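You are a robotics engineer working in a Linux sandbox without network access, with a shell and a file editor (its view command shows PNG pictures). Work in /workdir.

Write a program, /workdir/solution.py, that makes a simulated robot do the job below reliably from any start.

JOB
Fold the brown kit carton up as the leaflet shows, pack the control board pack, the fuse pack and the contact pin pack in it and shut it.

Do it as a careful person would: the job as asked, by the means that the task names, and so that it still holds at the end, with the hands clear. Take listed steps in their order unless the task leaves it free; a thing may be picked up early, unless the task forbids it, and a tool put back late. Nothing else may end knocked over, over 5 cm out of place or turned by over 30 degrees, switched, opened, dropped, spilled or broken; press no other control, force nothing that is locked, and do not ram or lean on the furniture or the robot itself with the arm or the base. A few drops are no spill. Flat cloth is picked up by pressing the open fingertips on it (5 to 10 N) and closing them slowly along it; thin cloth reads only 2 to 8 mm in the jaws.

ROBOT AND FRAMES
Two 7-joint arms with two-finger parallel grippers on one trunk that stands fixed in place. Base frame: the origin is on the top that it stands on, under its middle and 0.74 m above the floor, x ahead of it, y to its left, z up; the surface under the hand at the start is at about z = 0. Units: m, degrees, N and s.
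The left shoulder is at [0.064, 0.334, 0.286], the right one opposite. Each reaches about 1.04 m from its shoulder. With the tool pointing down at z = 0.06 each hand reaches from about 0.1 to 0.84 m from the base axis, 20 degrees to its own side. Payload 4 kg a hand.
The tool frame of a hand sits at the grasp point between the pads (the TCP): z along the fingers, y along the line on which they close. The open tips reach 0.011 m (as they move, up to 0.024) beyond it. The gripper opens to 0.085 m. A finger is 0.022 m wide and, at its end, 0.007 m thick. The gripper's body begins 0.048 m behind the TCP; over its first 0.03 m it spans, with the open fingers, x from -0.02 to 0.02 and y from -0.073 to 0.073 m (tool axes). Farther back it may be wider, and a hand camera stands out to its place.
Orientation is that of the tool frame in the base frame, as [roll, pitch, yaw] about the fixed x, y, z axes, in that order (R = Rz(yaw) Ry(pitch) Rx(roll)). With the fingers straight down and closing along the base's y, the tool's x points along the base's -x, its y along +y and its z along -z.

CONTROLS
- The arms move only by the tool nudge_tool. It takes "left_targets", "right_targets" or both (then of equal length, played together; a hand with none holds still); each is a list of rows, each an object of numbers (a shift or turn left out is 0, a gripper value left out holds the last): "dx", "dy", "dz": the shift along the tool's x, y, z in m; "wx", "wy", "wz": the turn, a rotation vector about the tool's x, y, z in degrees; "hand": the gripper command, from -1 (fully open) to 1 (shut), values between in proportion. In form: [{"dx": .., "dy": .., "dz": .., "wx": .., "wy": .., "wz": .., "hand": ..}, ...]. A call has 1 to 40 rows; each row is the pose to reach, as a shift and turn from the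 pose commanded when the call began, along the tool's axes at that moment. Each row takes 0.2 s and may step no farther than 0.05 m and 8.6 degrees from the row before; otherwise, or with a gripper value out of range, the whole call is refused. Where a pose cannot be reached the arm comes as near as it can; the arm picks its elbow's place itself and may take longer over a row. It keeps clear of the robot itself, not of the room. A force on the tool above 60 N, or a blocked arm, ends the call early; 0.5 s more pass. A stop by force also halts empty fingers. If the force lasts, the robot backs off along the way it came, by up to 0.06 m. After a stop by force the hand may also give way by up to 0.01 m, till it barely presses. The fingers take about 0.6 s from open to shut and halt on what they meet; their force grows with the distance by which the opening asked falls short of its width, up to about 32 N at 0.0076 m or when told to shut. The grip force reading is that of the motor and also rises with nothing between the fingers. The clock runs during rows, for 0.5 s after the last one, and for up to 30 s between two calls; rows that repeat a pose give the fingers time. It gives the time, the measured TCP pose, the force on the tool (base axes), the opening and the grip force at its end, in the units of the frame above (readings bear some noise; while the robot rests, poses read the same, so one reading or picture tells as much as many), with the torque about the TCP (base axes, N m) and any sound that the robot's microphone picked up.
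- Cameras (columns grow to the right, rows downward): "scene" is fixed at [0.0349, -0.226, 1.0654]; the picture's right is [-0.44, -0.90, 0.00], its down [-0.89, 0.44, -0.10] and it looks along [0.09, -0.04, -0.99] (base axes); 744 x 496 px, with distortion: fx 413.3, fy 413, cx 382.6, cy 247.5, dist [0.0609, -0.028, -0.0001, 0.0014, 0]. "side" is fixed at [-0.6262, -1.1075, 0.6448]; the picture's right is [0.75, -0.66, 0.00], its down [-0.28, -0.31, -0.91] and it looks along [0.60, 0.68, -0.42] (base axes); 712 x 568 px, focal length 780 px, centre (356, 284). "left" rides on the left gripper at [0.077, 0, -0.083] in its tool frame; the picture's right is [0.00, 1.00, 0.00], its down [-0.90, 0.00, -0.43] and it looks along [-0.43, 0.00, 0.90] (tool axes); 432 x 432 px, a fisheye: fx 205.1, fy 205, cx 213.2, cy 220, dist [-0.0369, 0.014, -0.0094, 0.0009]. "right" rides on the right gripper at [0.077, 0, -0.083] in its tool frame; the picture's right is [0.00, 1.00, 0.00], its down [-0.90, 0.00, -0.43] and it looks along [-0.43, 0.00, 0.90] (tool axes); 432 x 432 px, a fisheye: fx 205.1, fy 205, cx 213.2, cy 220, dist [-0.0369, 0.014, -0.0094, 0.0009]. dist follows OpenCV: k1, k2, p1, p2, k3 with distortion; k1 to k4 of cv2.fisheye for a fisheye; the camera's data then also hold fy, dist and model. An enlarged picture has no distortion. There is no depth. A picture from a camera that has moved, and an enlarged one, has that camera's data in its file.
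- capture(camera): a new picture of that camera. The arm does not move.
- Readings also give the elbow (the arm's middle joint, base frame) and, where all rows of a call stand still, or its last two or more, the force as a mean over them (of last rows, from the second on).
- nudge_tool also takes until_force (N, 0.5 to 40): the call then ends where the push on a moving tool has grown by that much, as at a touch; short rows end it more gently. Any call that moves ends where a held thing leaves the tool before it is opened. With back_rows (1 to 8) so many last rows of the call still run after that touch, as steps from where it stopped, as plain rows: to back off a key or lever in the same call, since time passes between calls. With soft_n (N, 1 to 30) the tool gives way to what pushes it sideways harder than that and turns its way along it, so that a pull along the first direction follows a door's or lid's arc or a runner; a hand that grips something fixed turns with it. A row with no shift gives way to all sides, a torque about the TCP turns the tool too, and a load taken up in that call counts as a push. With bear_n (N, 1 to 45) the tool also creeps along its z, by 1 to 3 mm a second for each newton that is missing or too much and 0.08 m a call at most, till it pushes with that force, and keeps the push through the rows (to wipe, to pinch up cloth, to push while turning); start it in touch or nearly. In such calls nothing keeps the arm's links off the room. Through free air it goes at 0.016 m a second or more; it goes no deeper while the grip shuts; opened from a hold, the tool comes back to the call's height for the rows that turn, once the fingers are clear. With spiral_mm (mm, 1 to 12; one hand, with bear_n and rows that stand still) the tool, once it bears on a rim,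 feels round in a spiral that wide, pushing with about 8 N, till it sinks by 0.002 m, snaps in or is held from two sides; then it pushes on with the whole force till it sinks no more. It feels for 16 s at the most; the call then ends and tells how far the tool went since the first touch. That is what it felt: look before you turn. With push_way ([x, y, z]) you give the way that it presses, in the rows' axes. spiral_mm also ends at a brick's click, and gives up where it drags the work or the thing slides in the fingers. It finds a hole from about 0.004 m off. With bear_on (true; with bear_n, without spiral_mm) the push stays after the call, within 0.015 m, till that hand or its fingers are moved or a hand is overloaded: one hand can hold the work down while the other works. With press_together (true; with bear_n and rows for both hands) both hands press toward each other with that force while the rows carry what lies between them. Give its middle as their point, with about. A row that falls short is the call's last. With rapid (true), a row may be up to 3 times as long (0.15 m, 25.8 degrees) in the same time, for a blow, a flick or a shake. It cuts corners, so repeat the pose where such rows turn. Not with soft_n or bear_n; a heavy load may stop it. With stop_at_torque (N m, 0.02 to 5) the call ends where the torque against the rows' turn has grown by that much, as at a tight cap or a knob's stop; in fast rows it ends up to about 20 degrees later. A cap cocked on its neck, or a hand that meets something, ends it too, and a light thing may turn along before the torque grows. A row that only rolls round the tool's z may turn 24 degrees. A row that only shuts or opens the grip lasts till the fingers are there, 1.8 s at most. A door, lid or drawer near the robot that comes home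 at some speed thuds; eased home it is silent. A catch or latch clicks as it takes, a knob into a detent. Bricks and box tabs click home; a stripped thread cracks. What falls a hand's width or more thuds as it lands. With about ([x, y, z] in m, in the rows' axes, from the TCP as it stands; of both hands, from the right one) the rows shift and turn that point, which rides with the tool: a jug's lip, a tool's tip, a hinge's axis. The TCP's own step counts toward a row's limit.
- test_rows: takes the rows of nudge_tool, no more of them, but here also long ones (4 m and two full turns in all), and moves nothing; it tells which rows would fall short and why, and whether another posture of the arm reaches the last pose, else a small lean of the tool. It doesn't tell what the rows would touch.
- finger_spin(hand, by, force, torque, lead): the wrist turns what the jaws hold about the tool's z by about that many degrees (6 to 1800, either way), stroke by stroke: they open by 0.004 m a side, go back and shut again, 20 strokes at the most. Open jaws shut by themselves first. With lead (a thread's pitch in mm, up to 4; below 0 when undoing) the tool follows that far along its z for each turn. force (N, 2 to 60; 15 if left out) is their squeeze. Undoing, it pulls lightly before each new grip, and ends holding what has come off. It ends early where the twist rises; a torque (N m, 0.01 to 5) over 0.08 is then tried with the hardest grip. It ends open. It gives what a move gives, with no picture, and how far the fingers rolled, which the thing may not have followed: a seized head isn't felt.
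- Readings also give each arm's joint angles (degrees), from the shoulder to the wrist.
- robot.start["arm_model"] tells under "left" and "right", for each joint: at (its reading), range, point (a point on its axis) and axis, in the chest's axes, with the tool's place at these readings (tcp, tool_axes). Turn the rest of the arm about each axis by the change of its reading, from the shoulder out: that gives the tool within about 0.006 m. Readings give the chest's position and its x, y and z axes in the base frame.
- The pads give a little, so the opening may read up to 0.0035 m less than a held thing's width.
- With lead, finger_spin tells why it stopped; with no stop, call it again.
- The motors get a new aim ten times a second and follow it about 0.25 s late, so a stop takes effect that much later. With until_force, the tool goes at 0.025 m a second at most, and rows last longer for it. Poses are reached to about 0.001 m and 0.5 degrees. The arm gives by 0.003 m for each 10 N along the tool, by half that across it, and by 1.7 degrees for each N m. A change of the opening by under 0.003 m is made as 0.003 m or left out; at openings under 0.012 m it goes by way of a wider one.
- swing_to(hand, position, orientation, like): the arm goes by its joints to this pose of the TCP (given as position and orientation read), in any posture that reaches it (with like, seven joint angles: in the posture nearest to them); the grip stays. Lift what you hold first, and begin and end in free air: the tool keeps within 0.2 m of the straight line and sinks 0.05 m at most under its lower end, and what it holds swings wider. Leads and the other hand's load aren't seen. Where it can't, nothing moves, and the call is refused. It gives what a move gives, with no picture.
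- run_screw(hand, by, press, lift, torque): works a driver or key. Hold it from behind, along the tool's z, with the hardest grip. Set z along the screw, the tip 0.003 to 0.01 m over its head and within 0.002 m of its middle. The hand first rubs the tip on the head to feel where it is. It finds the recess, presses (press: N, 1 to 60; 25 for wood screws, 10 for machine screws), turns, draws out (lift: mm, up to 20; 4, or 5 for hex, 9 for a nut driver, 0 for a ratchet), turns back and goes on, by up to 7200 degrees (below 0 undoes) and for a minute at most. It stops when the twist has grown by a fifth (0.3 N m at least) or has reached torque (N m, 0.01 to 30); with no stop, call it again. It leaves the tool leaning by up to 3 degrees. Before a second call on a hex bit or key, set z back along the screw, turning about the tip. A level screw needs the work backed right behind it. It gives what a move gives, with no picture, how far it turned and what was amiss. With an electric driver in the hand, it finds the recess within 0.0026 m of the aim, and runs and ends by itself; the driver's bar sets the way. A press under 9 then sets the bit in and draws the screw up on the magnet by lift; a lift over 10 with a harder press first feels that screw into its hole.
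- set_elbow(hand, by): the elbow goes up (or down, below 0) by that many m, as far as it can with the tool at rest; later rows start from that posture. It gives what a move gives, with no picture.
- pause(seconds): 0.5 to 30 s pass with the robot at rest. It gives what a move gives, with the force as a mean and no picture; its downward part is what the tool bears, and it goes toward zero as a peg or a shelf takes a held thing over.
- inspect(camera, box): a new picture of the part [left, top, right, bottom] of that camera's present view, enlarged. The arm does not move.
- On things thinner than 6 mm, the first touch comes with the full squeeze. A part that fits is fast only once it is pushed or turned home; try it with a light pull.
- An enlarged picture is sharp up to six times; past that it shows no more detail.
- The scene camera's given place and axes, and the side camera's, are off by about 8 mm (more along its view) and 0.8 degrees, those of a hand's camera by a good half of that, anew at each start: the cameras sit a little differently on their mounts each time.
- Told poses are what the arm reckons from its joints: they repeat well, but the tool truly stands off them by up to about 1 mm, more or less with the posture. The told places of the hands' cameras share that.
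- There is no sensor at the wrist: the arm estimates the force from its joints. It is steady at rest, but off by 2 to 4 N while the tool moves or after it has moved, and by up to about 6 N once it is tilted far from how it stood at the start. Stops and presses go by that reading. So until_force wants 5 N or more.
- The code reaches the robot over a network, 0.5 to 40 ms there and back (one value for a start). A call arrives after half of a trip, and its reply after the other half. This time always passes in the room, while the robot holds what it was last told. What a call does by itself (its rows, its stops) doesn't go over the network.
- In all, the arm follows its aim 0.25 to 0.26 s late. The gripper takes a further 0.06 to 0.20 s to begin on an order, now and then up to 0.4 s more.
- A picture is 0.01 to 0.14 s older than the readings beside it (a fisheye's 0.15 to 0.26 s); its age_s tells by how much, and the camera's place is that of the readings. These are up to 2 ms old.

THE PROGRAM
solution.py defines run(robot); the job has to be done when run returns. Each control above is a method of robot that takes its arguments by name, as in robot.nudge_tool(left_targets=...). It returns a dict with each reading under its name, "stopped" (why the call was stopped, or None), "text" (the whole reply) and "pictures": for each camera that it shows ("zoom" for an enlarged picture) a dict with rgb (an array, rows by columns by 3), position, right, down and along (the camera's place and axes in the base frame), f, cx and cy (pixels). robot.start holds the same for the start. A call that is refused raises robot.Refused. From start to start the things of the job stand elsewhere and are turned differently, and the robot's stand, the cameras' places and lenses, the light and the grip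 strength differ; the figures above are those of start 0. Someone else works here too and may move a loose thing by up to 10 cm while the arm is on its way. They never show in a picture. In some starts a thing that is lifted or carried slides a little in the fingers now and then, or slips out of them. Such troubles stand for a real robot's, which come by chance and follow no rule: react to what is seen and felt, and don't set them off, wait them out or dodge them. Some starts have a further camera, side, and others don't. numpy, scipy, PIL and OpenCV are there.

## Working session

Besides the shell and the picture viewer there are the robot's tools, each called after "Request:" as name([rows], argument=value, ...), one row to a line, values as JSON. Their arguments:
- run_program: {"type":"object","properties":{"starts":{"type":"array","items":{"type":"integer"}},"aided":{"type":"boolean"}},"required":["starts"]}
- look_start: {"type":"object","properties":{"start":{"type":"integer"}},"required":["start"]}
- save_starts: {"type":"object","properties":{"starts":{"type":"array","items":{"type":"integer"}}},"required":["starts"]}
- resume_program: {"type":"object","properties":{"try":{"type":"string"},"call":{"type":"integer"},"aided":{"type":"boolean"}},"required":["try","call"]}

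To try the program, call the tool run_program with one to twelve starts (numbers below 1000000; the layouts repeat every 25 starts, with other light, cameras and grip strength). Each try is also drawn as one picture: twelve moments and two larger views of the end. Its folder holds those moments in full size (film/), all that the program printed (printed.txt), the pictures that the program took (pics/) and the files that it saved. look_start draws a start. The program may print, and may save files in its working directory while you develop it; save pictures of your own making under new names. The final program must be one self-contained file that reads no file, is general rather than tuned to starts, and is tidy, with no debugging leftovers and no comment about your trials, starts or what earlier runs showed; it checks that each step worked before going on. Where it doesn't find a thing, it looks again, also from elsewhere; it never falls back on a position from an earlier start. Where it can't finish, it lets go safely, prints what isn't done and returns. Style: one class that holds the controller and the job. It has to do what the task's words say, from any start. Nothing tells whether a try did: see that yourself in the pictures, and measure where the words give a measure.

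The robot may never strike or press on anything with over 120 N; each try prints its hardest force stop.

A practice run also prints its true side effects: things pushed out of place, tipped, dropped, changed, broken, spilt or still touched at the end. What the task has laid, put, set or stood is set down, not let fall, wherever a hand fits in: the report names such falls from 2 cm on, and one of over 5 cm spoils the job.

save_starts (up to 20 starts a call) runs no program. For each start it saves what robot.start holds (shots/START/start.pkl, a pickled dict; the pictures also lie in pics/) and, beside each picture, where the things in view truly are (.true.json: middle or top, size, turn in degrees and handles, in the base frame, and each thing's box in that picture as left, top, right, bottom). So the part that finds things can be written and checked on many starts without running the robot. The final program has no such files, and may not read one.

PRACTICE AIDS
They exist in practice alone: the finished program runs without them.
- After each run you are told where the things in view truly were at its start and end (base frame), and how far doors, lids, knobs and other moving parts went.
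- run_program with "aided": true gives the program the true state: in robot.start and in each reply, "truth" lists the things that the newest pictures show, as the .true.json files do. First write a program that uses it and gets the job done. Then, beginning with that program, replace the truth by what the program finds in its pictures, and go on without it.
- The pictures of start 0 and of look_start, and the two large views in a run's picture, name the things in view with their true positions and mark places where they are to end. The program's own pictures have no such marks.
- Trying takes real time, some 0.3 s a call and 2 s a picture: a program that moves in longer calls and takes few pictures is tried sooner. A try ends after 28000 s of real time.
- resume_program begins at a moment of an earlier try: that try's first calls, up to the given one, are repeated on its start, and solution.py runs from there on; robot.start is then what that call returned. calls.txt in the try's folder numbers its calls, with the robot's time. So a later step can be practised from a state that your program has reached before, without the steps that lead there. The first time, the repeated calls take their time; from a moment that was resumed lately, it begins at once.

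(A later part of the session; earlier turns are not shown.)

```bash
cd /workdir/dev; sed -n 1,58p p1_motion.py; echo ......; sed -n 330,409p p1_motion.py
```

```text
class CartonPacker:
    def __init__(self, robot):
        self.robot = robot
        self.state = robot.start
        self.sounds = []
        self.aim = {hand: self.measured(hand) for hand in HANDS}
        self.arms = {hand: self.read_arm(hand) for hand in HANDS}
        self.mounts = self.mount_balls()
        self.random = np.random.default_rng(0)
        self.pinning = None          # (hand, spot on the blank) while a hand pins the carton down
        self.carrying = None         # the hand that holds a pack
        self.carton = frame(np.eye(3), CARD / 2 * UP)    # from the blank's (u, v, up) to the base frame
        self.planned = self.carton   # where the carton was when the present moves were planned
        self.angles = dict.fromkeys(PANELS, 0.0)         # crease angles in degrees
        self.leaflet = self.leaflet_home = on_table(9, 9, 0)     # the pose of the leaflet's foot, now and at the start
        self.clutter = np.zeros((0, 3))                  # points on other things that lie around
        self.packs = {}              # the pose of each loose pack that has been found
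        self.packed = {}             # the pose, in the carton, of each pack that is in its place
        self.casts = {}              # each camera's colour cast
        self.camera_errors = {camera: np.zeros(6) for camera in ("scene", *HANDS)}
        self.wall = (UP, 9.0)        # the way to the room's wall, and how far off it is
        self.inland = self.open = np.zeros(MAP.shape[:2])   # how far a place is from the table's edge, and from things
        self.update_obstacles()

    # ------------------------------------------------------------------ readings and plain moves

    def note(self, reply):
        self.state = reply
        self.sounds += [line for line in reply["text"].splitlines() if "click" in line]
        return reply

    def measured(self, hand):
        axes = Rotation.from_euler("xyz", self.state[hand + "_orientation"], degrees=True).as_matrix()
        return Step(frame(axes, self.state[hand + "_position"]), min(WIDE, self.state[hand + "_grip_width"]))

    def joints(self, hand):
        return np.radians(self.state[hand + "_joint angles"])

    def lag(self, hand):
        """How far the tool stands off its aim, which tells what pushes on it."""
        return self.measured(hand).pose[:3, 3] - self.aim[hand].pose[:3, 3]

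    def play(self, paths, pace=0.02, **options):
        """Moves the hands through their steps, `pace` m a row at most. Tells whether all were reached."""
        rows = {}
        for hand, steps in paths.items():
            rows[hand] = [row for a, b in zip([self.aim[hand], *steps], steps) for row in steps_between(a, b, pace)]
        first, count = 0, max(map(len, rows.values()))
        while first < count:
            batch = {hand: [steps[min(k, len(steps) - 1)] for k in range(first, min(count, first + 40))]
                     for hand, steps in rows.items()}
            targets = {hand + "_targets": [self.row(hand, step) for step in steps] for hand, steps in batch.items()}
            reply = self.note(self.robot.nudge_tool(**targets, **options))
            short = bool(reply["stopped"]) or "out of reach" in reply["text"]
            for hand, steps in batch.items():
                self.aim[hand] = Step(self.measured(hand).pose, steps[-1].width) if short else steps[-1]
            card_slid = re.search(r"stopped in row (\d+).*held thing left", reply["text"])
            if card_slid and not self.carrying:
......
        if direct and clear(start, goal):
            return [goal]
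        trees = [[start]], [[goal]]          # the ways found so far from either end
        between, bias = np.linspace(start, goal, 60), np.array([0, 0.5, 0, 0.3, 0, 0, 0]) * (not ceiling)
        if ceiling:
            between[::3, 1:6], between[1::3, 1:6] = np.radians([(25, 0, 135, 0, 38), (12, 0, 130, 0, 55)])      # the arm drawn in
        for spread in (0.08, 0.15, 0.3) * 5 if ceiling else (0.15, 0.3, 0.5) * 4:
            seeds = [self.random.choice([way[-1] for way in ways], 40) for ways in trees] + [between]
            vias = np.concatenate(seeds) + spread * (self.random.normal(size=(140, 7)) - bias)
            vias = np.clip(vias, arm["low"] + 0.1, arm["high"] - 0.1)
            vias, links = vias[free(vias).min(-1) > 0.02], []
            for ways in trees if len(vias) else ():
                ends = np.array([way[-1] for way in ways])
                nearest = np.linalg.norm(vias[:, None] - ends, axis=-1).argmin(1)
                links.append({k: [*ways[nearest[k]], vias[k]] for k in np.flatnonzero(clear(ends[nearest], vias))})
                ways += links[-1].values()
            whole = [way[:-1] + links[1][k][::-1] for k, way in links[0].items() if k in links[1]] if links else []
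            if whole:
                way = min(whole, key=lambda way: np.abs(np.diff(way, axis=0)).max(1).sum())
                for k in range(len(way) - 2, 0 if direct else 1, -1):
                    way = way[:k] + way[k + int(clear(way[k - 1], way[k + 1])):]
                return way[1:]
        return None

    def travel(self, hand, goal, width=None):
        """Brings the arm to a posture through free air. Tells whether it got there."""
        width = self.aim[hand].width if width is None else width
        for attempt in range(3):
            if np.abs(goal - self.joints(hand)).max() < 0.02:
                break
            find = partial(self.route, hand, goal, max(width, self.aim[hand].width) if width else 0.0, not attempt)
            route = self.carrying == hand and (find(ceiling=0.2) or find(ceiling=0.32)) or find()
            if route is None:
                return False
            if not width and self.aim[hand].width:
                self.grip(hand, 0.0)
            if all(self.swing_in_parts(hand, joints) for joints in route):
                break
        else:
            return False
        if abs(width - self.aim[hand].width) > 1e-4:
            self.grip(hand, width)
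        return True

    def swing_in_parts(self, hand, goal):
        """Short swings keep to the straight way between the postures."""
        start = self.joints(hand)
        parts = int(np.abs((goal - start) * (1, 1, 1, 1, 0.5, 0.7, 0.2)).max() / 0.7) + 1
        return all(self.swing(hand, joints) for joints in np.linspace(start, goal, parts + 1)[1:])

    def park(self, hand, *others):
        """Takes the arm up and out to its own side, clear of the other arm's coming postures."""
        postures = np.radians([(bearing, shoulder, 0, elbow, 0, 180 - shoulder - elbow, 0)
                               for bearing in (-10, -35, -60, -90, 15) for shoulder, elbow in ((10, 85), (0, 80))])
        postures[:, 6] = self.joints(hand)[6]
        balls = self.balls(hand, postures, self.aim[hand].width)
        room = np.minimum(self.clearance(balls), self.gap(balls, [self.balls_now(OTHER[hand]), *(one for more in others for one in more)]) - 0.05)
        order = np.argsort(np.abs(postures - self.joints(hand)).max(1) + 50 * np.clip(0.03 - room, 0, None))
        return any(self.travel(hand, postures[k]) for k in order[:4])

    def make_way(self, plan):
        """Moves the other arm aside if it stands where this plan's arm has to work."""
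        other = OTHER[plan.move.hand]
        if self.gap(plan.balls, self.balls_now(other)).min() < 0.05:
            self.park(other, plan.balls)

    def take_up(self, *plans):
        """Brings each plan's arm to its first posture, moving an arm that is in the way aside."""
        def arrive(plan):
            return self.travel(plan.move.hand, plan.joints[0], plan.move.steps[0].width)

        if all(arrive(plan) for plan in plans) or all(arrive(plan) for plan in plans[::-1]):
            return
        for plan in plans:
            other = OTHER[plan.move.hand]
            if (not self.pinning or self.pinning[0] != other) and self.park(other, plan.balls[:1]):
                if arrive(plan) and all(arrive(rest) for rest in plans):
                    return
        raise Stuck("an arm finds no free way to its work")
```

```bash
cd /workdir/dev; cat p2_vision.py
```

```text
    # ------------------------------------------------------------------ pictures

    def view_of(self, camera, picture):
        """Sorts a picture's pixels by colour, once the camera's cast, which the table shows, is taken out."""
        red, green, blue = cv2.split(cv2.GaussianBlur(picture["rgb"].astype(np.float32), (0, 0), 0.6) + 4)
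        reddish, bluish = np.log(red / green), np.log(blue / green)
        table = (reddish < -0.17) & (np.abs(bluish) < 0.2) & (green > 45)
        if table.sum() > 3000:
            self.casts[camera] = (np.median(reddish[table]) + 0.38, np.median(bluish[table]) - 0.02, np.median(green[table]))
        to_red, to_blue, light = self.casts.get(camera, (0.0, 0.0, 115.0))
        reddish, bluish = reddish - to_red, bluish - to_blue
        kinds = np.select(
            [green < 0.22 * light, (reddish > 0.14) & (bluish > -0.06), (reddish < -0.25) & (bluish < -0.17),
             (reddish < -0.12) & (bluish > 0.19), reddish < np.where(green > 0.4 * light, -0.2, -0.3), ((reddish > 0.06) | (red > 245)) & (bluish < -0.19),
             (np.abs(reddish) < 0.12) & (np.abs(bluish) < 0.16) & (green > 1.1 * light)],
            [UNKNOWN, PINK, GREEN, BLUE, TABLE, BROWN, WHITE], UNKNOWN).astype(np.uint8)
        pose = frame(np.column_stack([picture[axis] for axis in ("right", "down", "along")]), picture["position"])
        lens = {key: picture[key] for key in ("f", "fy", "cx", "cy", "dist", "model") if key in picture}
        view = View(camera, pose, lens, picture["rgb"].astype(np.float32), kinds)
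        balls = np.concatenate([self.mounts, *(np.column_stack([self.balls_now(hand), RADII]) for hand in HANDS)])
        offsets, robot = balls[:, :3] - pose[:3, 3], np.zeros_like(kinds)
        for pixel, depth, radius in zip(self.pixels(view, balls[:, :3]), offsets @ pose[:3, 2], balls[:, 3]):
            if depth > 0.12:
                cv2.circle(robot, np.clip(pixel, -2000, 2000).astype(int), int(lens["f"] * (radius + 0.02) / depth), 1, -1)
        kinds[(kinds == WHITE) & (robot > 0)] = BY_ARM
        return view

    def look(self, *cameras):
        """Pictures are older than the readings, so the arms first come to rest."""
        self.note(self.robot.pause(seconds=0.5))
        return [self.view_of(camera, self.robot.capture(camera=camera)["pictures"][camera]) for camera in cameras]

    def pixels(self, view, points, error=None):
        """Where points show in a view, given how far its camera sits off its told pose."""
        error = self.camera_errors[view.camera] if error is None else error
        axes = view.pose[:3, :3] @ Rotation.from_rotvec(error[3:]).as_matrix()
        local = (points - apply(view.pose, error[:3])) @ axes
        lens, k = view.lens, view.lens.get("dist", (0,) * 5)
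        if lens.get("model") == "fisheye":
            radius = np.hypot(local[..., :1], local[..., 1:2]) + 1e-9
            angle = np.arctan2(radius, local[..., 2:])
            flat = local[..., :2] / radius * angle * np.polyval([*k[::-1], 1], np.minimum(angle, 1.15) ** 2)
        else:
            flat = local[..., :2] / np.maximum(local[..., 2:], 0.01)
            square = np.minimum((flat ** 2).sum(-1, keepdims=True), 1.5)
            skew = np.array([k[3], k[2]])
            flat = flat * (np.polyval([k[4], k[1], k[0], 1], square) + 2 * (flat @ skew)[..., None]) + square * skew
        return flat * (lens["f"], lens.get("fy", lens["f"])) + (lens["cx"], lens["cy"])

    def kinds_at(self, view, points):
        return sample(view.kinds, self.pixels(view, points))

    def search(self, views, probes, seeds, yaws, pitch):
        """Places a thing on the table. A probe is some of its points and what each kind of pixel counts there.

        Starts at the seeds, `pitch` apart, with all the yaws. Gives the best pose and its score per point and view.
        """
        points = np.concatenate([probe for probe, _ in probes])
        gains = np.array([[gain.get(kind, 0) for kind in KINDS] for probe, gain in probes for _ in probe], np.float32)
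        tries = np.array([(x, y, yaw) for (x, y) in seeds[:, :2] for yaw in yaws])
        steps = np.array(list(product((0, -1, 1), repeat=3))) * (pitch, pitch, yaws[1] - yaws[0])
        for finer in range(6):
            stride = 1 + int(len(tries) * len(points) // 600000)
            some, angles = np.arange(0, len(points), stride), np.radians(tries[:, 2:])
            x, y, z = points[some].T
            placed = np.stack(np.broadcast_arrays(tries[:, :1] + np.cos(angles) * x - np.sin(angles) * y,
                                                  tries[:, 1:2] + np.sin(angles) * x + np.cos(angles) * y, z), -1)
            scores = np.mean([gains[some, self.kinds_at(view, placed)].mean(1) for view in views], axis=0)
            best = tries[np.argsort(-scores)[:6 if finer else 20]]
            tries = (best[:, None] + steps / 2 ** (finer + 1)).reshape(-1, 3)
        return on_table(*best[0]), scores.max()

    def seeds(self, views, kind, height, pitch, least=0.02):
        """Places on the table, `pitch` apart, round which at least this share of a view is of the kind."""
        stride = int(round(pitch / CELL))
        seen = np.max([self.kinds_at(view, MAP + height * UP) == kind for view in views], axis=0)
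        share = cv2.blur(seen.astype(np.float32), (4 * stride + 1,) * 2)
        return MAP[::stride, ::stride][share[::stride, ::stride] > least]

    # ------------------------------------------------------------------ finding things

    def find_carton(self, views, turned=180):
        """Looks all over the table for the carton, as it is folded now and turned by so much at most. Tells whether it is in view."""
        upright, angles = frame(self.carton[:3, :3], CARD / 2 * UP), self.angles
        probes = [(self.carton_points(upright)[::3], {BROWN: 1, TABLE: -1.5})]
        seeds, found = self.seeds(views, BROWN, 0.02, 0.02, 0.15), [(15, self.carton)]
        for first in range(-turned, turned, 60) if len(seeds) else ():
            self.carton = self.search(views, probes, seeds, np.arange(first, first + 60, 10), 0.02)[0] @ upright
            agreeing = self.fit(views, (0.02, 0.01, 0.005), {})
            self.angles = angles
            found.append((agreeing / (1 + 10 * self.mismatch(views)), self.carton))
        best = max(found, key=lambda pair: pair[0])
        self.carton = best[1]
        return best is not found[0]

    def find_pack(self, name, views):
        """Looks for a white label in a border of the pack's colour. Tells whether it is in view."""
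        kind, (length, width, height) = PACKS[name][:2]
        ground = {TABLE: -1, BROWN: -1}
        probes = [(border(rectangle(length - 0.004, width - 0.004, height), 0.003), {kind: 1.5, **ground}),
                  (border(rectangle(0.74 * length, 0.72 * width, height), 0.003), {WHITE: 1, BY_ARM: 1, kind: 0.3, **ground}),
                  (border(rectangle(length + 0.005, width + 0.005, height), 0.004), {TABLE: 0.5, BROWN: 0.5, WHITE: -0.5})]
        best = (None, 0.45, None)
        for view in views:
            seeds = self.seeds([view], kind, height, 0.01, 0.04)
            if len(seeds):
                found = self.search([view], probes, seeds, np.arange(0, 180, 20), 0.01)
                best = max(best, (*found, view), key=lambda entry: entry[1])
        pose, _, view = best
        if pose is None:
            return False
        pose[2, 3] = CARD * self.in_carton(pose)
        pose = self.centre_on_label(view, pose, length, width, height)
        self.packs[name] = shifted(pose, 0, 0, 180 * (abs(turn_between(self.packs.get(name, pose), pose)) > 90))
        return True

    def in_carton(self, pose):
        return (np.abs(apply(np.linalg.inv(self.carton), pose[:3, 3])[:2]) < (0.09, 0.075)).all()

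    def centre_on_label(self, view, pose, length, width, height):
        """Shifts a pack's pose to where its label stands out most from its border."""
        rings = [border(rectangle(0.88 * length + more, 0.84 * width + more, height), 0.002) for more in (-0.003, 0.003)]
        for pitch in (0.003, 0.0012, 0.0005):
            poses = [shifted(pose, pitch * x, pitch * y, 800 * pitch * yaw) for x, y, yaw in product(range(-3, 4), range(-3, 4), (0, -1, 1))]
            label, rim = (sample(view.colours, self.pixels(view, np.array([apply(one, ring) for one in poses]))).min(-1).mean(1) for ring in rings)
            pose = poses[(label - rim).argmax()] if (label - rim).max() > 12 else pose
        return pose

    def seek_pack(self, name):
        """Looks for a pack from above, then with the arms out of the way, then from near by all over the table."""
        found = self.find_pack(name, self.look("scene"))
        if not found:
            self.clear_view()
            found = self.find_pack(name, self.look(*self.camera_errors))
        for y, x in product((0, 0.3, -0.3, 0.55, -0.55), (0.25, 0.0)):
            found = found or self.find_pack(name, self.look_from(HANDS, np.array([x, y, 0]), range(0, 360, 45), 0.25))
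        if not found:
            raise Stuck(f"the {name} is not to be seen")
        self.update_obstacles()

    def find_leaflet(self, views, seeds, yaw):
        """The leaflet is white with brown drawings. Gives its pose, near one of the seeds and this yaw, and a score."""
        views = [view._replace(kinds=view.kinds * ~cv2.dilate(self.cover(view, self.carton, self.angles)[0], None, iterations=4).astype(bool))
                 for view in views]

        def probes(margin):
            inner, outer = (LEAFLET + way * margin * np.sign(LEAFLET.mean(0) - LEAFLET) * (0.5, 1, 1) for way in (1, -1))
            outer[:2] = LEAFLET[:2] + margin * np.array([(-1, -1, 0), (-1, 1, 0)])
            return [(fill(LEAFLET, 0.05), {WHITE: 0.6, BROWN: 2, TABLE: -2}), (border(outer, 0.02), {TABLE: 2, WHITE: -1}),
                    (border(inner, 0.02), {WHITE: 1, BY_ARM: 0.5, BROWN: -1, TABLE: -2})]

        pose, score = self.search(views, probes(0.012), seeds, yaw + np.arange(-40, 41, 10), 0.03)
        return self.search(views, probes(0.003), pose[None, :3, 3], turn_between(np.eye(4), pose) + np.array([-4, 0, 4]), 0.016)[0], score

    def track_leaflet(self, last):
        """Looks for the leaflet between where it should be and where it was last seen."""
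        front = apply(self.leaflet, (-0.05, 0, 0))
        views = self.look_from(HANDS, front, range(0, 360, 45), 0.33) + self.look("scene")
        seeds = np.array([apply(pose, (x, y, 0)) for pose in poses_between(self.leaflet, last, 5) for x, y in product((-0.03, 0, 0.03), repeat=2)])
        self.leaflet = self.find_leaflet(views, seeds, turn_between(np.eye(4), self.leaflet))[0]
        self.update_obstacles()

    def map_table(self, views):
        """Finds the table, the leaflet on it, which faces the carton, and the wall behind that.

        Where the table is not seen bare and nothing known lies on it, it is taken to bear something low.
        """
        bare = np.zeros(MAP.shape[:2], bool)
        for view in views:
            near = np.linalg.norm(MAP[..., :2] - view.pose[:2, 3], axis=-1) < 2.2 * view.pose[2, 3]
            bare |= (distance_in(distance_in(near & (self.kinds_at(view, MAP) == TABLE)) < 0.012) < 0.012)
        corners = np.round(cv2.boxPoints(cv2.minAreaRect(np.argwhere(bare)[:, ::-1].astype(np.float32)))).astype(np.int32)
        self.inland = distance_in(cv2.fillConvexPoly(np.zeros(bare.shape, np.uint8), corners, 1))

        places, scenes = MAP[::6, ::6][self.inland[::6, ::6] > 0.02], [view for view in views if view.camera == "scene"]
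        sides = [(places[way * (places - self.carton[:3, 3])[:, 0] > 0.08], 90 - 90 * way) for way in (1, -1)]
        rough = max((self.find_leaflet(scenes, *side) for side in sides if len(side[0])), key=lambda found: found[1])[0]
        self.leaflet = self.leaflet_home = self.find_leaflet(views, rough[None, :3, 3], turn_between(np.eye(4), rough))[0]
        corners, base = MAP[0, 0] + CELL * np.pad(corners[:, ::-1], ((0, 0), (0, 1))), apply(self.leaflet, LEAFLET_BASE)
        back = max(unit(corners - np.roll(corners, 1, axis=0)), key=lambda way: way @ self.leaflet[:3, 0])
        self.wall = (back, (np.concatenate([corners, base]) @ back).max())

        known = distance_to(np.concatenate([self.carton_points(), base, *(self.pack_points(name) for name in self.packs)])) < 0.025
        taken = distance_in(distance_in(~bare & ~known & (self.inland > 0.01)) < 0.012) < 0.012
        self.open = np.minimum(distance_in(~taken), distance_to(base))
        self.clutter = MAP[::2, ::2][(taken & (MAP[..., 0] > 0.14))[::2, ::2]] + 0.02 * UP
        self.update_obstacles()

    # ------------------------------------------------------------------ following the carton

    def cover(self, view, pose, angles):
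        """The pixels that the carton covers in a view; and there the outlines of each panel's two faces."""
        faces = np.array([-UP, UP])[:, None] * CARD / 2
        points = np.concatenate([apply(pose @ panel_pose(name, angles), outline + faces) for name, outline in OUTLINES.items()], axis=1)
        outlines = np.split(self.pixels(view, points), np.cumsum([len(outline) for outline in OUTLINES.values()])[:-1], axis=1)
        covered = np.zeros(view.kinds.shape, np.uint8)
        for face in (face for both in outlines for face in both):
            cv2.fillPoly(covered, [np.round(16 * np.clip(face, -2000, 2000)).astype(np.int32)], 1, shift=4)
        return covered, outlines

    def mismatch(self, views, angles=None):
        """Table seen where the carton should be and card that sticks out beyond it, as a share of the card seen on it."""
        right = wrong = 0.0
        for view in views:
            covered = self.cover(view, self.carton, angles or self.angles)[0]
            count, patches = cv2.connectedComponents((view.kinds == BROWN).astype(np.uint8))
            on_carton = np.bincount(patches[covered > 0], minlength=count)
            on_carton[0] = 0
            beside = cv2.dilate(covered, None, iterations=25) > cv2.dilate(covered, None, iterations=2)
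            table = cv2.erode(covered & (view.kinds == TABLE), None)
            weight = 1 / (covered.sum() + 3000)
            right += weight * on_carton.sum()
            wrong += weight * (table.sum() + (on_carton[patches[beside]] > 20).sum())
        return (wrong + 0.001) / (right + 0.001)

    def edges(self, view, pose, angles, reach):
        """Pairs points of the carton's silhouette with the nearest change from card to background within `reach` m.

        For each: its panel's number, its place in the blank, the way outward in the picture and the pixel of the change.
        """
        covered, outlines = self.cover(view, pose, angles)
        runs = np.concatenate([np.roll(both[0], -1, axis=0) - np.roll(both[0], 1, axis=0) for both in outlines])
        straight = np.concatenate([np.linalg.norm(np.diff(unit(np.diff([np.roll(outline, k, axis=0) for k in (-1, 0, 1)], axis=0)), axis=0)[0],
                                                  axis=1) < 0.05 for outline in OUTLINES.values()])
        usable = np.tile(straight & (np.linalg.norm(runs, axis=1) > 1.5), 2)
        normal = unit(np.concatenate([runs, -runs])[usable, ::-1] * (1, -1))
        panel = np.tile(np.repeat(np.arange(len(outlines)), [both.shape[1] for both in outlines]), 2)[usable]
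        place = np.tile(np.concatenate(list(OUTLINES.values())), (2, 1))[usable]
        lower, upper = np.tile(np.concatenate(outlines, axis=1), (1, 2, 1))[:, usable]
        face = np.sign(((upper - lower) * normal).sum(1))[:, None]
        pixel, place = np.where(face > 0, upper, lower), place + face * CARD / 2 * UP
        outer = ~sample(covered, pixel[:, None] + np.array([1.6, 3, 5])[:, None] * normal[:, None]).any(1)
        if not outer.any():
            return panel[:0], place[:0], normal[:0], pixel[:0]
        panel, place, normal, pixel = panel[outer], place[outer], normal[outer], pixel[outer]
        along = np.arange(-36, 36.1, 0.5)
        kinds = sample(view.kinds, pixel[:, None] + along[:, None] * normal[:, None])
        card, ground = kinds == BROWN, (kinds == TABLE) | (kinds == WHITE)
        scale = view.lens["f"] / np.linalg.norm(apply(pose, place * (1, 0.5, 1)) - view.pose[:3, 3], axis=1)
        good = (card & np.roll(card, 4, axis=1) & ~np.roll(card, -1, axis=1) & np.roll(ground, -6, axis=1) & np.roll(ground, -9, axis=1)
                & (np.abs(along) < np.clip(reach * scale + 1, 2, 29)[:, None]))
        found = good.any(1)
        panel, place, normal = panel[found], place[found], normal[found]
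        pixel = pixel[found] + (along[np.where(good[found], np.abs(along), np.inf).argmin(1), None] + 0.5) * normal
        for _ in range(2 * found.any()):
            colours = sample(view.colours, pixel[:, None] + np.linspace(-3, 3, 13)[:, None] * normal[:, None])
            inside, outside = unit(colours[:, :2].mean(1) + 1), colours[:, -2:].mean(1)
            apart_from_card = outside - inside * (outside * inside).sum(1, keepdims=True)
            share = np.einsum("nkc,nc->nk", colours[:, 2:-2], apart_from_card) / ((apart_from_card ** 2).sum(1, keepdims=True) + 1)
            pixel = pixel + 4.5 * np.clip(0.5 - share.mean(1, keepdims=True), -0.4, 0.4) * normal
        return panel, place, normal, pixel

    def fit(self, views, reaches, doubts, calibrate=False):
        """Adjusts the carton's pose and angles, and if asked the cameras' errors, to the edges in these views.

        `doubts` tells by how many degrees an angle may be off. Gives how many edge points agree.
        """
        cameras = list(self.camera_errors) if calibrate else []
        spread = np.r_[0.02, 0.02, 6, [doubts.get(name, 2.5 if abs(self.angles.get(name, 0)) > 5 else 0.5) for name in PANELS],
                       [0.005, 0.005, 0.007, 0.011, 0.011, 0.011] * len(cameras)]

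        def unpack(values):
            values = values * spread
            angles = {name: self.angles.get(name, 0) + change for name, change in zip(PANELS, values[3:])}
            errors = {camera: self.camera_errors[camera] + change for camera, change in zip(cameras, values[3 + len(PANELS):].reshape(-1, 6))}
            return shifted(self.carton, *values[:3]), angles, errors

        def misses(values):
            pose, angles, errors = unpack(values)
            poses = np.array([pose @ panel_pose(name, angles) for name in PANELS])
            return np.concatenate([((self.pixels(view, np.einsum("nij,nj->ni", poses[panel, :3, :3], place) + poses[panel, :3, 3],
                                                 errors.get(view.camera)) - pixel) * normal).sum(1)
                                   for view, (panel, place, normal, pixel) in zip(views, pairs)])

        values, told = np.zeros(len(spread)), dict(self.camera_errors)
        for reach in reaches:
            pose, angles, errors = unpack(values)
            self.camera_errors = {**told, **errors}
            pairs = [self.edges(view, pose, angles, reach) for view in views]
            self.camera_errors = told
            miss = misses(values)
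            effect = np.column_stack([(misses(values + 0.01 * step) - miss) / 0.01 for step in np.eye(len(values))])
            change = np.zeros(len(values))
            for _ in range(8):
                weight = 0.25 / (1 + ((miss + effect @ change) / max(0.7, 200 * reach)) ** 2)
                change = -np.linalg.solve(effect.T @ (weight[:, None] * effect) + np.eye(len(values)), effect.T @ (weight * miss) + values)
            values = values + change
        agreeing = int((np.abs(misses(values)) < 1.5).sum())
        self.carton, self.angles, errors = unpack(values)
        self.camera_errors = {**told, **errors}
        return agreeing

    def follow(self, views, folded):
        """Brings the carton's pose up to date, with the creases that were just folded. Tells whether the views bear it out."""
        sprung = [{**self.angles, "back": back, "lid": lid, "flap": 55} for back, lid in product(range(25, 90, 12), range(-30, 80, 12))]
        return (self.settle(views, self.angles, folded)
                or "lid" in folded and self.settle(views, min(sprung, key=partial(self.mismatch, views)), folded))

    def settle(self, views, angles, folded):
        """Fits the carton to the views from this guess of its angles, and keeps the result if it is a good one."""
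        before, self.angles = (self.carton, self.angles), angles
        for _ in range(4):
            last = self.carton
            self.fit(views, (0.02, 0.012), {})
            self.angles = angles
            if apart(self.carton, last) < 0.003:
                break
        for name in folded:
            def doubt(angle):
                return self.mismatch(views, {**angles, name: angle}) + abs(angle - angles[name]) / 9000

            self.angles = {**self.angles, name: min([angles[name], *range(-32, max(0, int(angles[name])) + 5, 6)], key=doubt)}
        agreeing = self.fit(views, (0.012, 0.006, 0.003, 0.002), dict.fromkeys(folded, 7))
        if agreeing > 25 and self.mismatch(views) < 0.04:
            return True
        self.carton, self.angles = before
        return False

    def track(self, cameras=HANDS, folded=()):
        """Looks where the carton is now; if these cameras do not show that, with more and from farther away."""
        views = self.look(*cameras)
        if not self.follow(views, folded):
            views += self.look(*(camera for camera in self.camera_errors if camera not in cameras))
            if not self.follow(views, folded) and not (self.find_carton(views, 60) and self.follow(views, folded)):
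                self.clear_view()
                views = self.look(*self.camera_errors)
                if not self.find_carton(views, 60):
                    raise Stuck("the carton is not to be seen")
                if not self.follow(views, folded) and not self.follow(views, [name for name in PANELS if self.angles.get(name, 0) > 5]):
                    raise Stuck("the carton does not look as it should")
        self.update_obstacles()

    # ------------------------------------------------------------------ the first look

    def clear_view(self):
        """Takes both arms out to their sides."""
        self.unpin()
        for hand in HANDS:
            self.park(hand, np.tile([0.3, 0.0, 0.5], (1, len(RADII), 1)))

    def look_from(self, hands, target, yaws, height):
        """Takes a hand's camera to where it looks at the target, and gives what it sees."""
        moves = []
        for hand, yaw, lean, x, y in product(hands, yaws, (0, 18, -18), (-0.06, 0, 0.06, 0.14), (-0.1, 0, 0.1)):
            closing = turn(UP, yaw)[:, 1]
            step = Step(frame(tool_axes(closing, lean * np.cross(closing, UP)), (target[0] + x, target[1] + y, height)), self.aim[hand].width)
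            eye, way = apply(step.pose, (0.077, 0, -0.083)), step.pose[:3, :3] @ (-0.2, 0, 1)
            moves.append(Move(hand, [step], (np.linalg.norm(eye - way * eye[2] / way[2] - target) / 0.1) ** 2, None))
        for plan in self.lone_plans(moves, -0.015)[:2]:
            self.make_way(plan)
            if self.travel(plan.move.hand, plan.joints[0]):
                return self.look(plan.move.hand)
        return []

    def calibrate(self):
        """The flat blank, seen from all round, tells how each camera sits. Gives the views; none if the blank was moved."""
        scene = self.look("scene")
        if not self.find_carton(scene):
            return []
        by_scene, close = self.carton, []
        for hand in HANDS:
            for yaw, height in ((0, 0.13), (90, 0.2), (180, 0.13), (270, 0.2)):
                close += self.look_from([hand], self.at(0, 0.04), (yaw, yaw - 25, yaw + 25), height)
        self.clear_view()
        scene += self.look("scene")
        self.fit(scene[1:], (0.02, 0.008, 0.004), {})
        if np.abs(self.carton - by_scene)[:3, 3].max() > 0.004 or self.mismatch(scene) > 0.15 or not self.find_carton(close):
            return []
        self.camera_errors["scene"] = self.camera_errors["scene"] + np.r_[(self.carton - by_scene)[:3, 3] @ scene[0].pose[:3, :3], 0, 0, 0]
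        self.fit(scene + close, (0.015, 0.008, 0.004, 0.003, 0.002), {}, calibrate=True)
        self.angles = dict.fromkeys(PANELS, 0.0)
        return scene + close if self.mismatch(close) < 0.04 else []

    def survey(self):
        views = [self.view_of("scene", self.robot.start["pictures"]["scene"])]
        self.find_carton(views)
        self.map_table(views)
        self.play({hand: [moved(self.aim[hand], 0.05 * UP)] for hand in HANDS})
        self.clear_view()
        views += self.look("scene")
        self.find_carton(views[1:])
        self.map_table(views)
        for _ in range(3):
            more = self.calibrate()
            if more:
                if self.across[0] < 0:
                    self.carton = self.carton @ np.diag([-1, 1, 1, 1])
                for name in PACKS:
                    self.find_pack(name, views + more)
                return self.map_table(views + more)
        raise Stuck("the flat carton is not to be seen")
```

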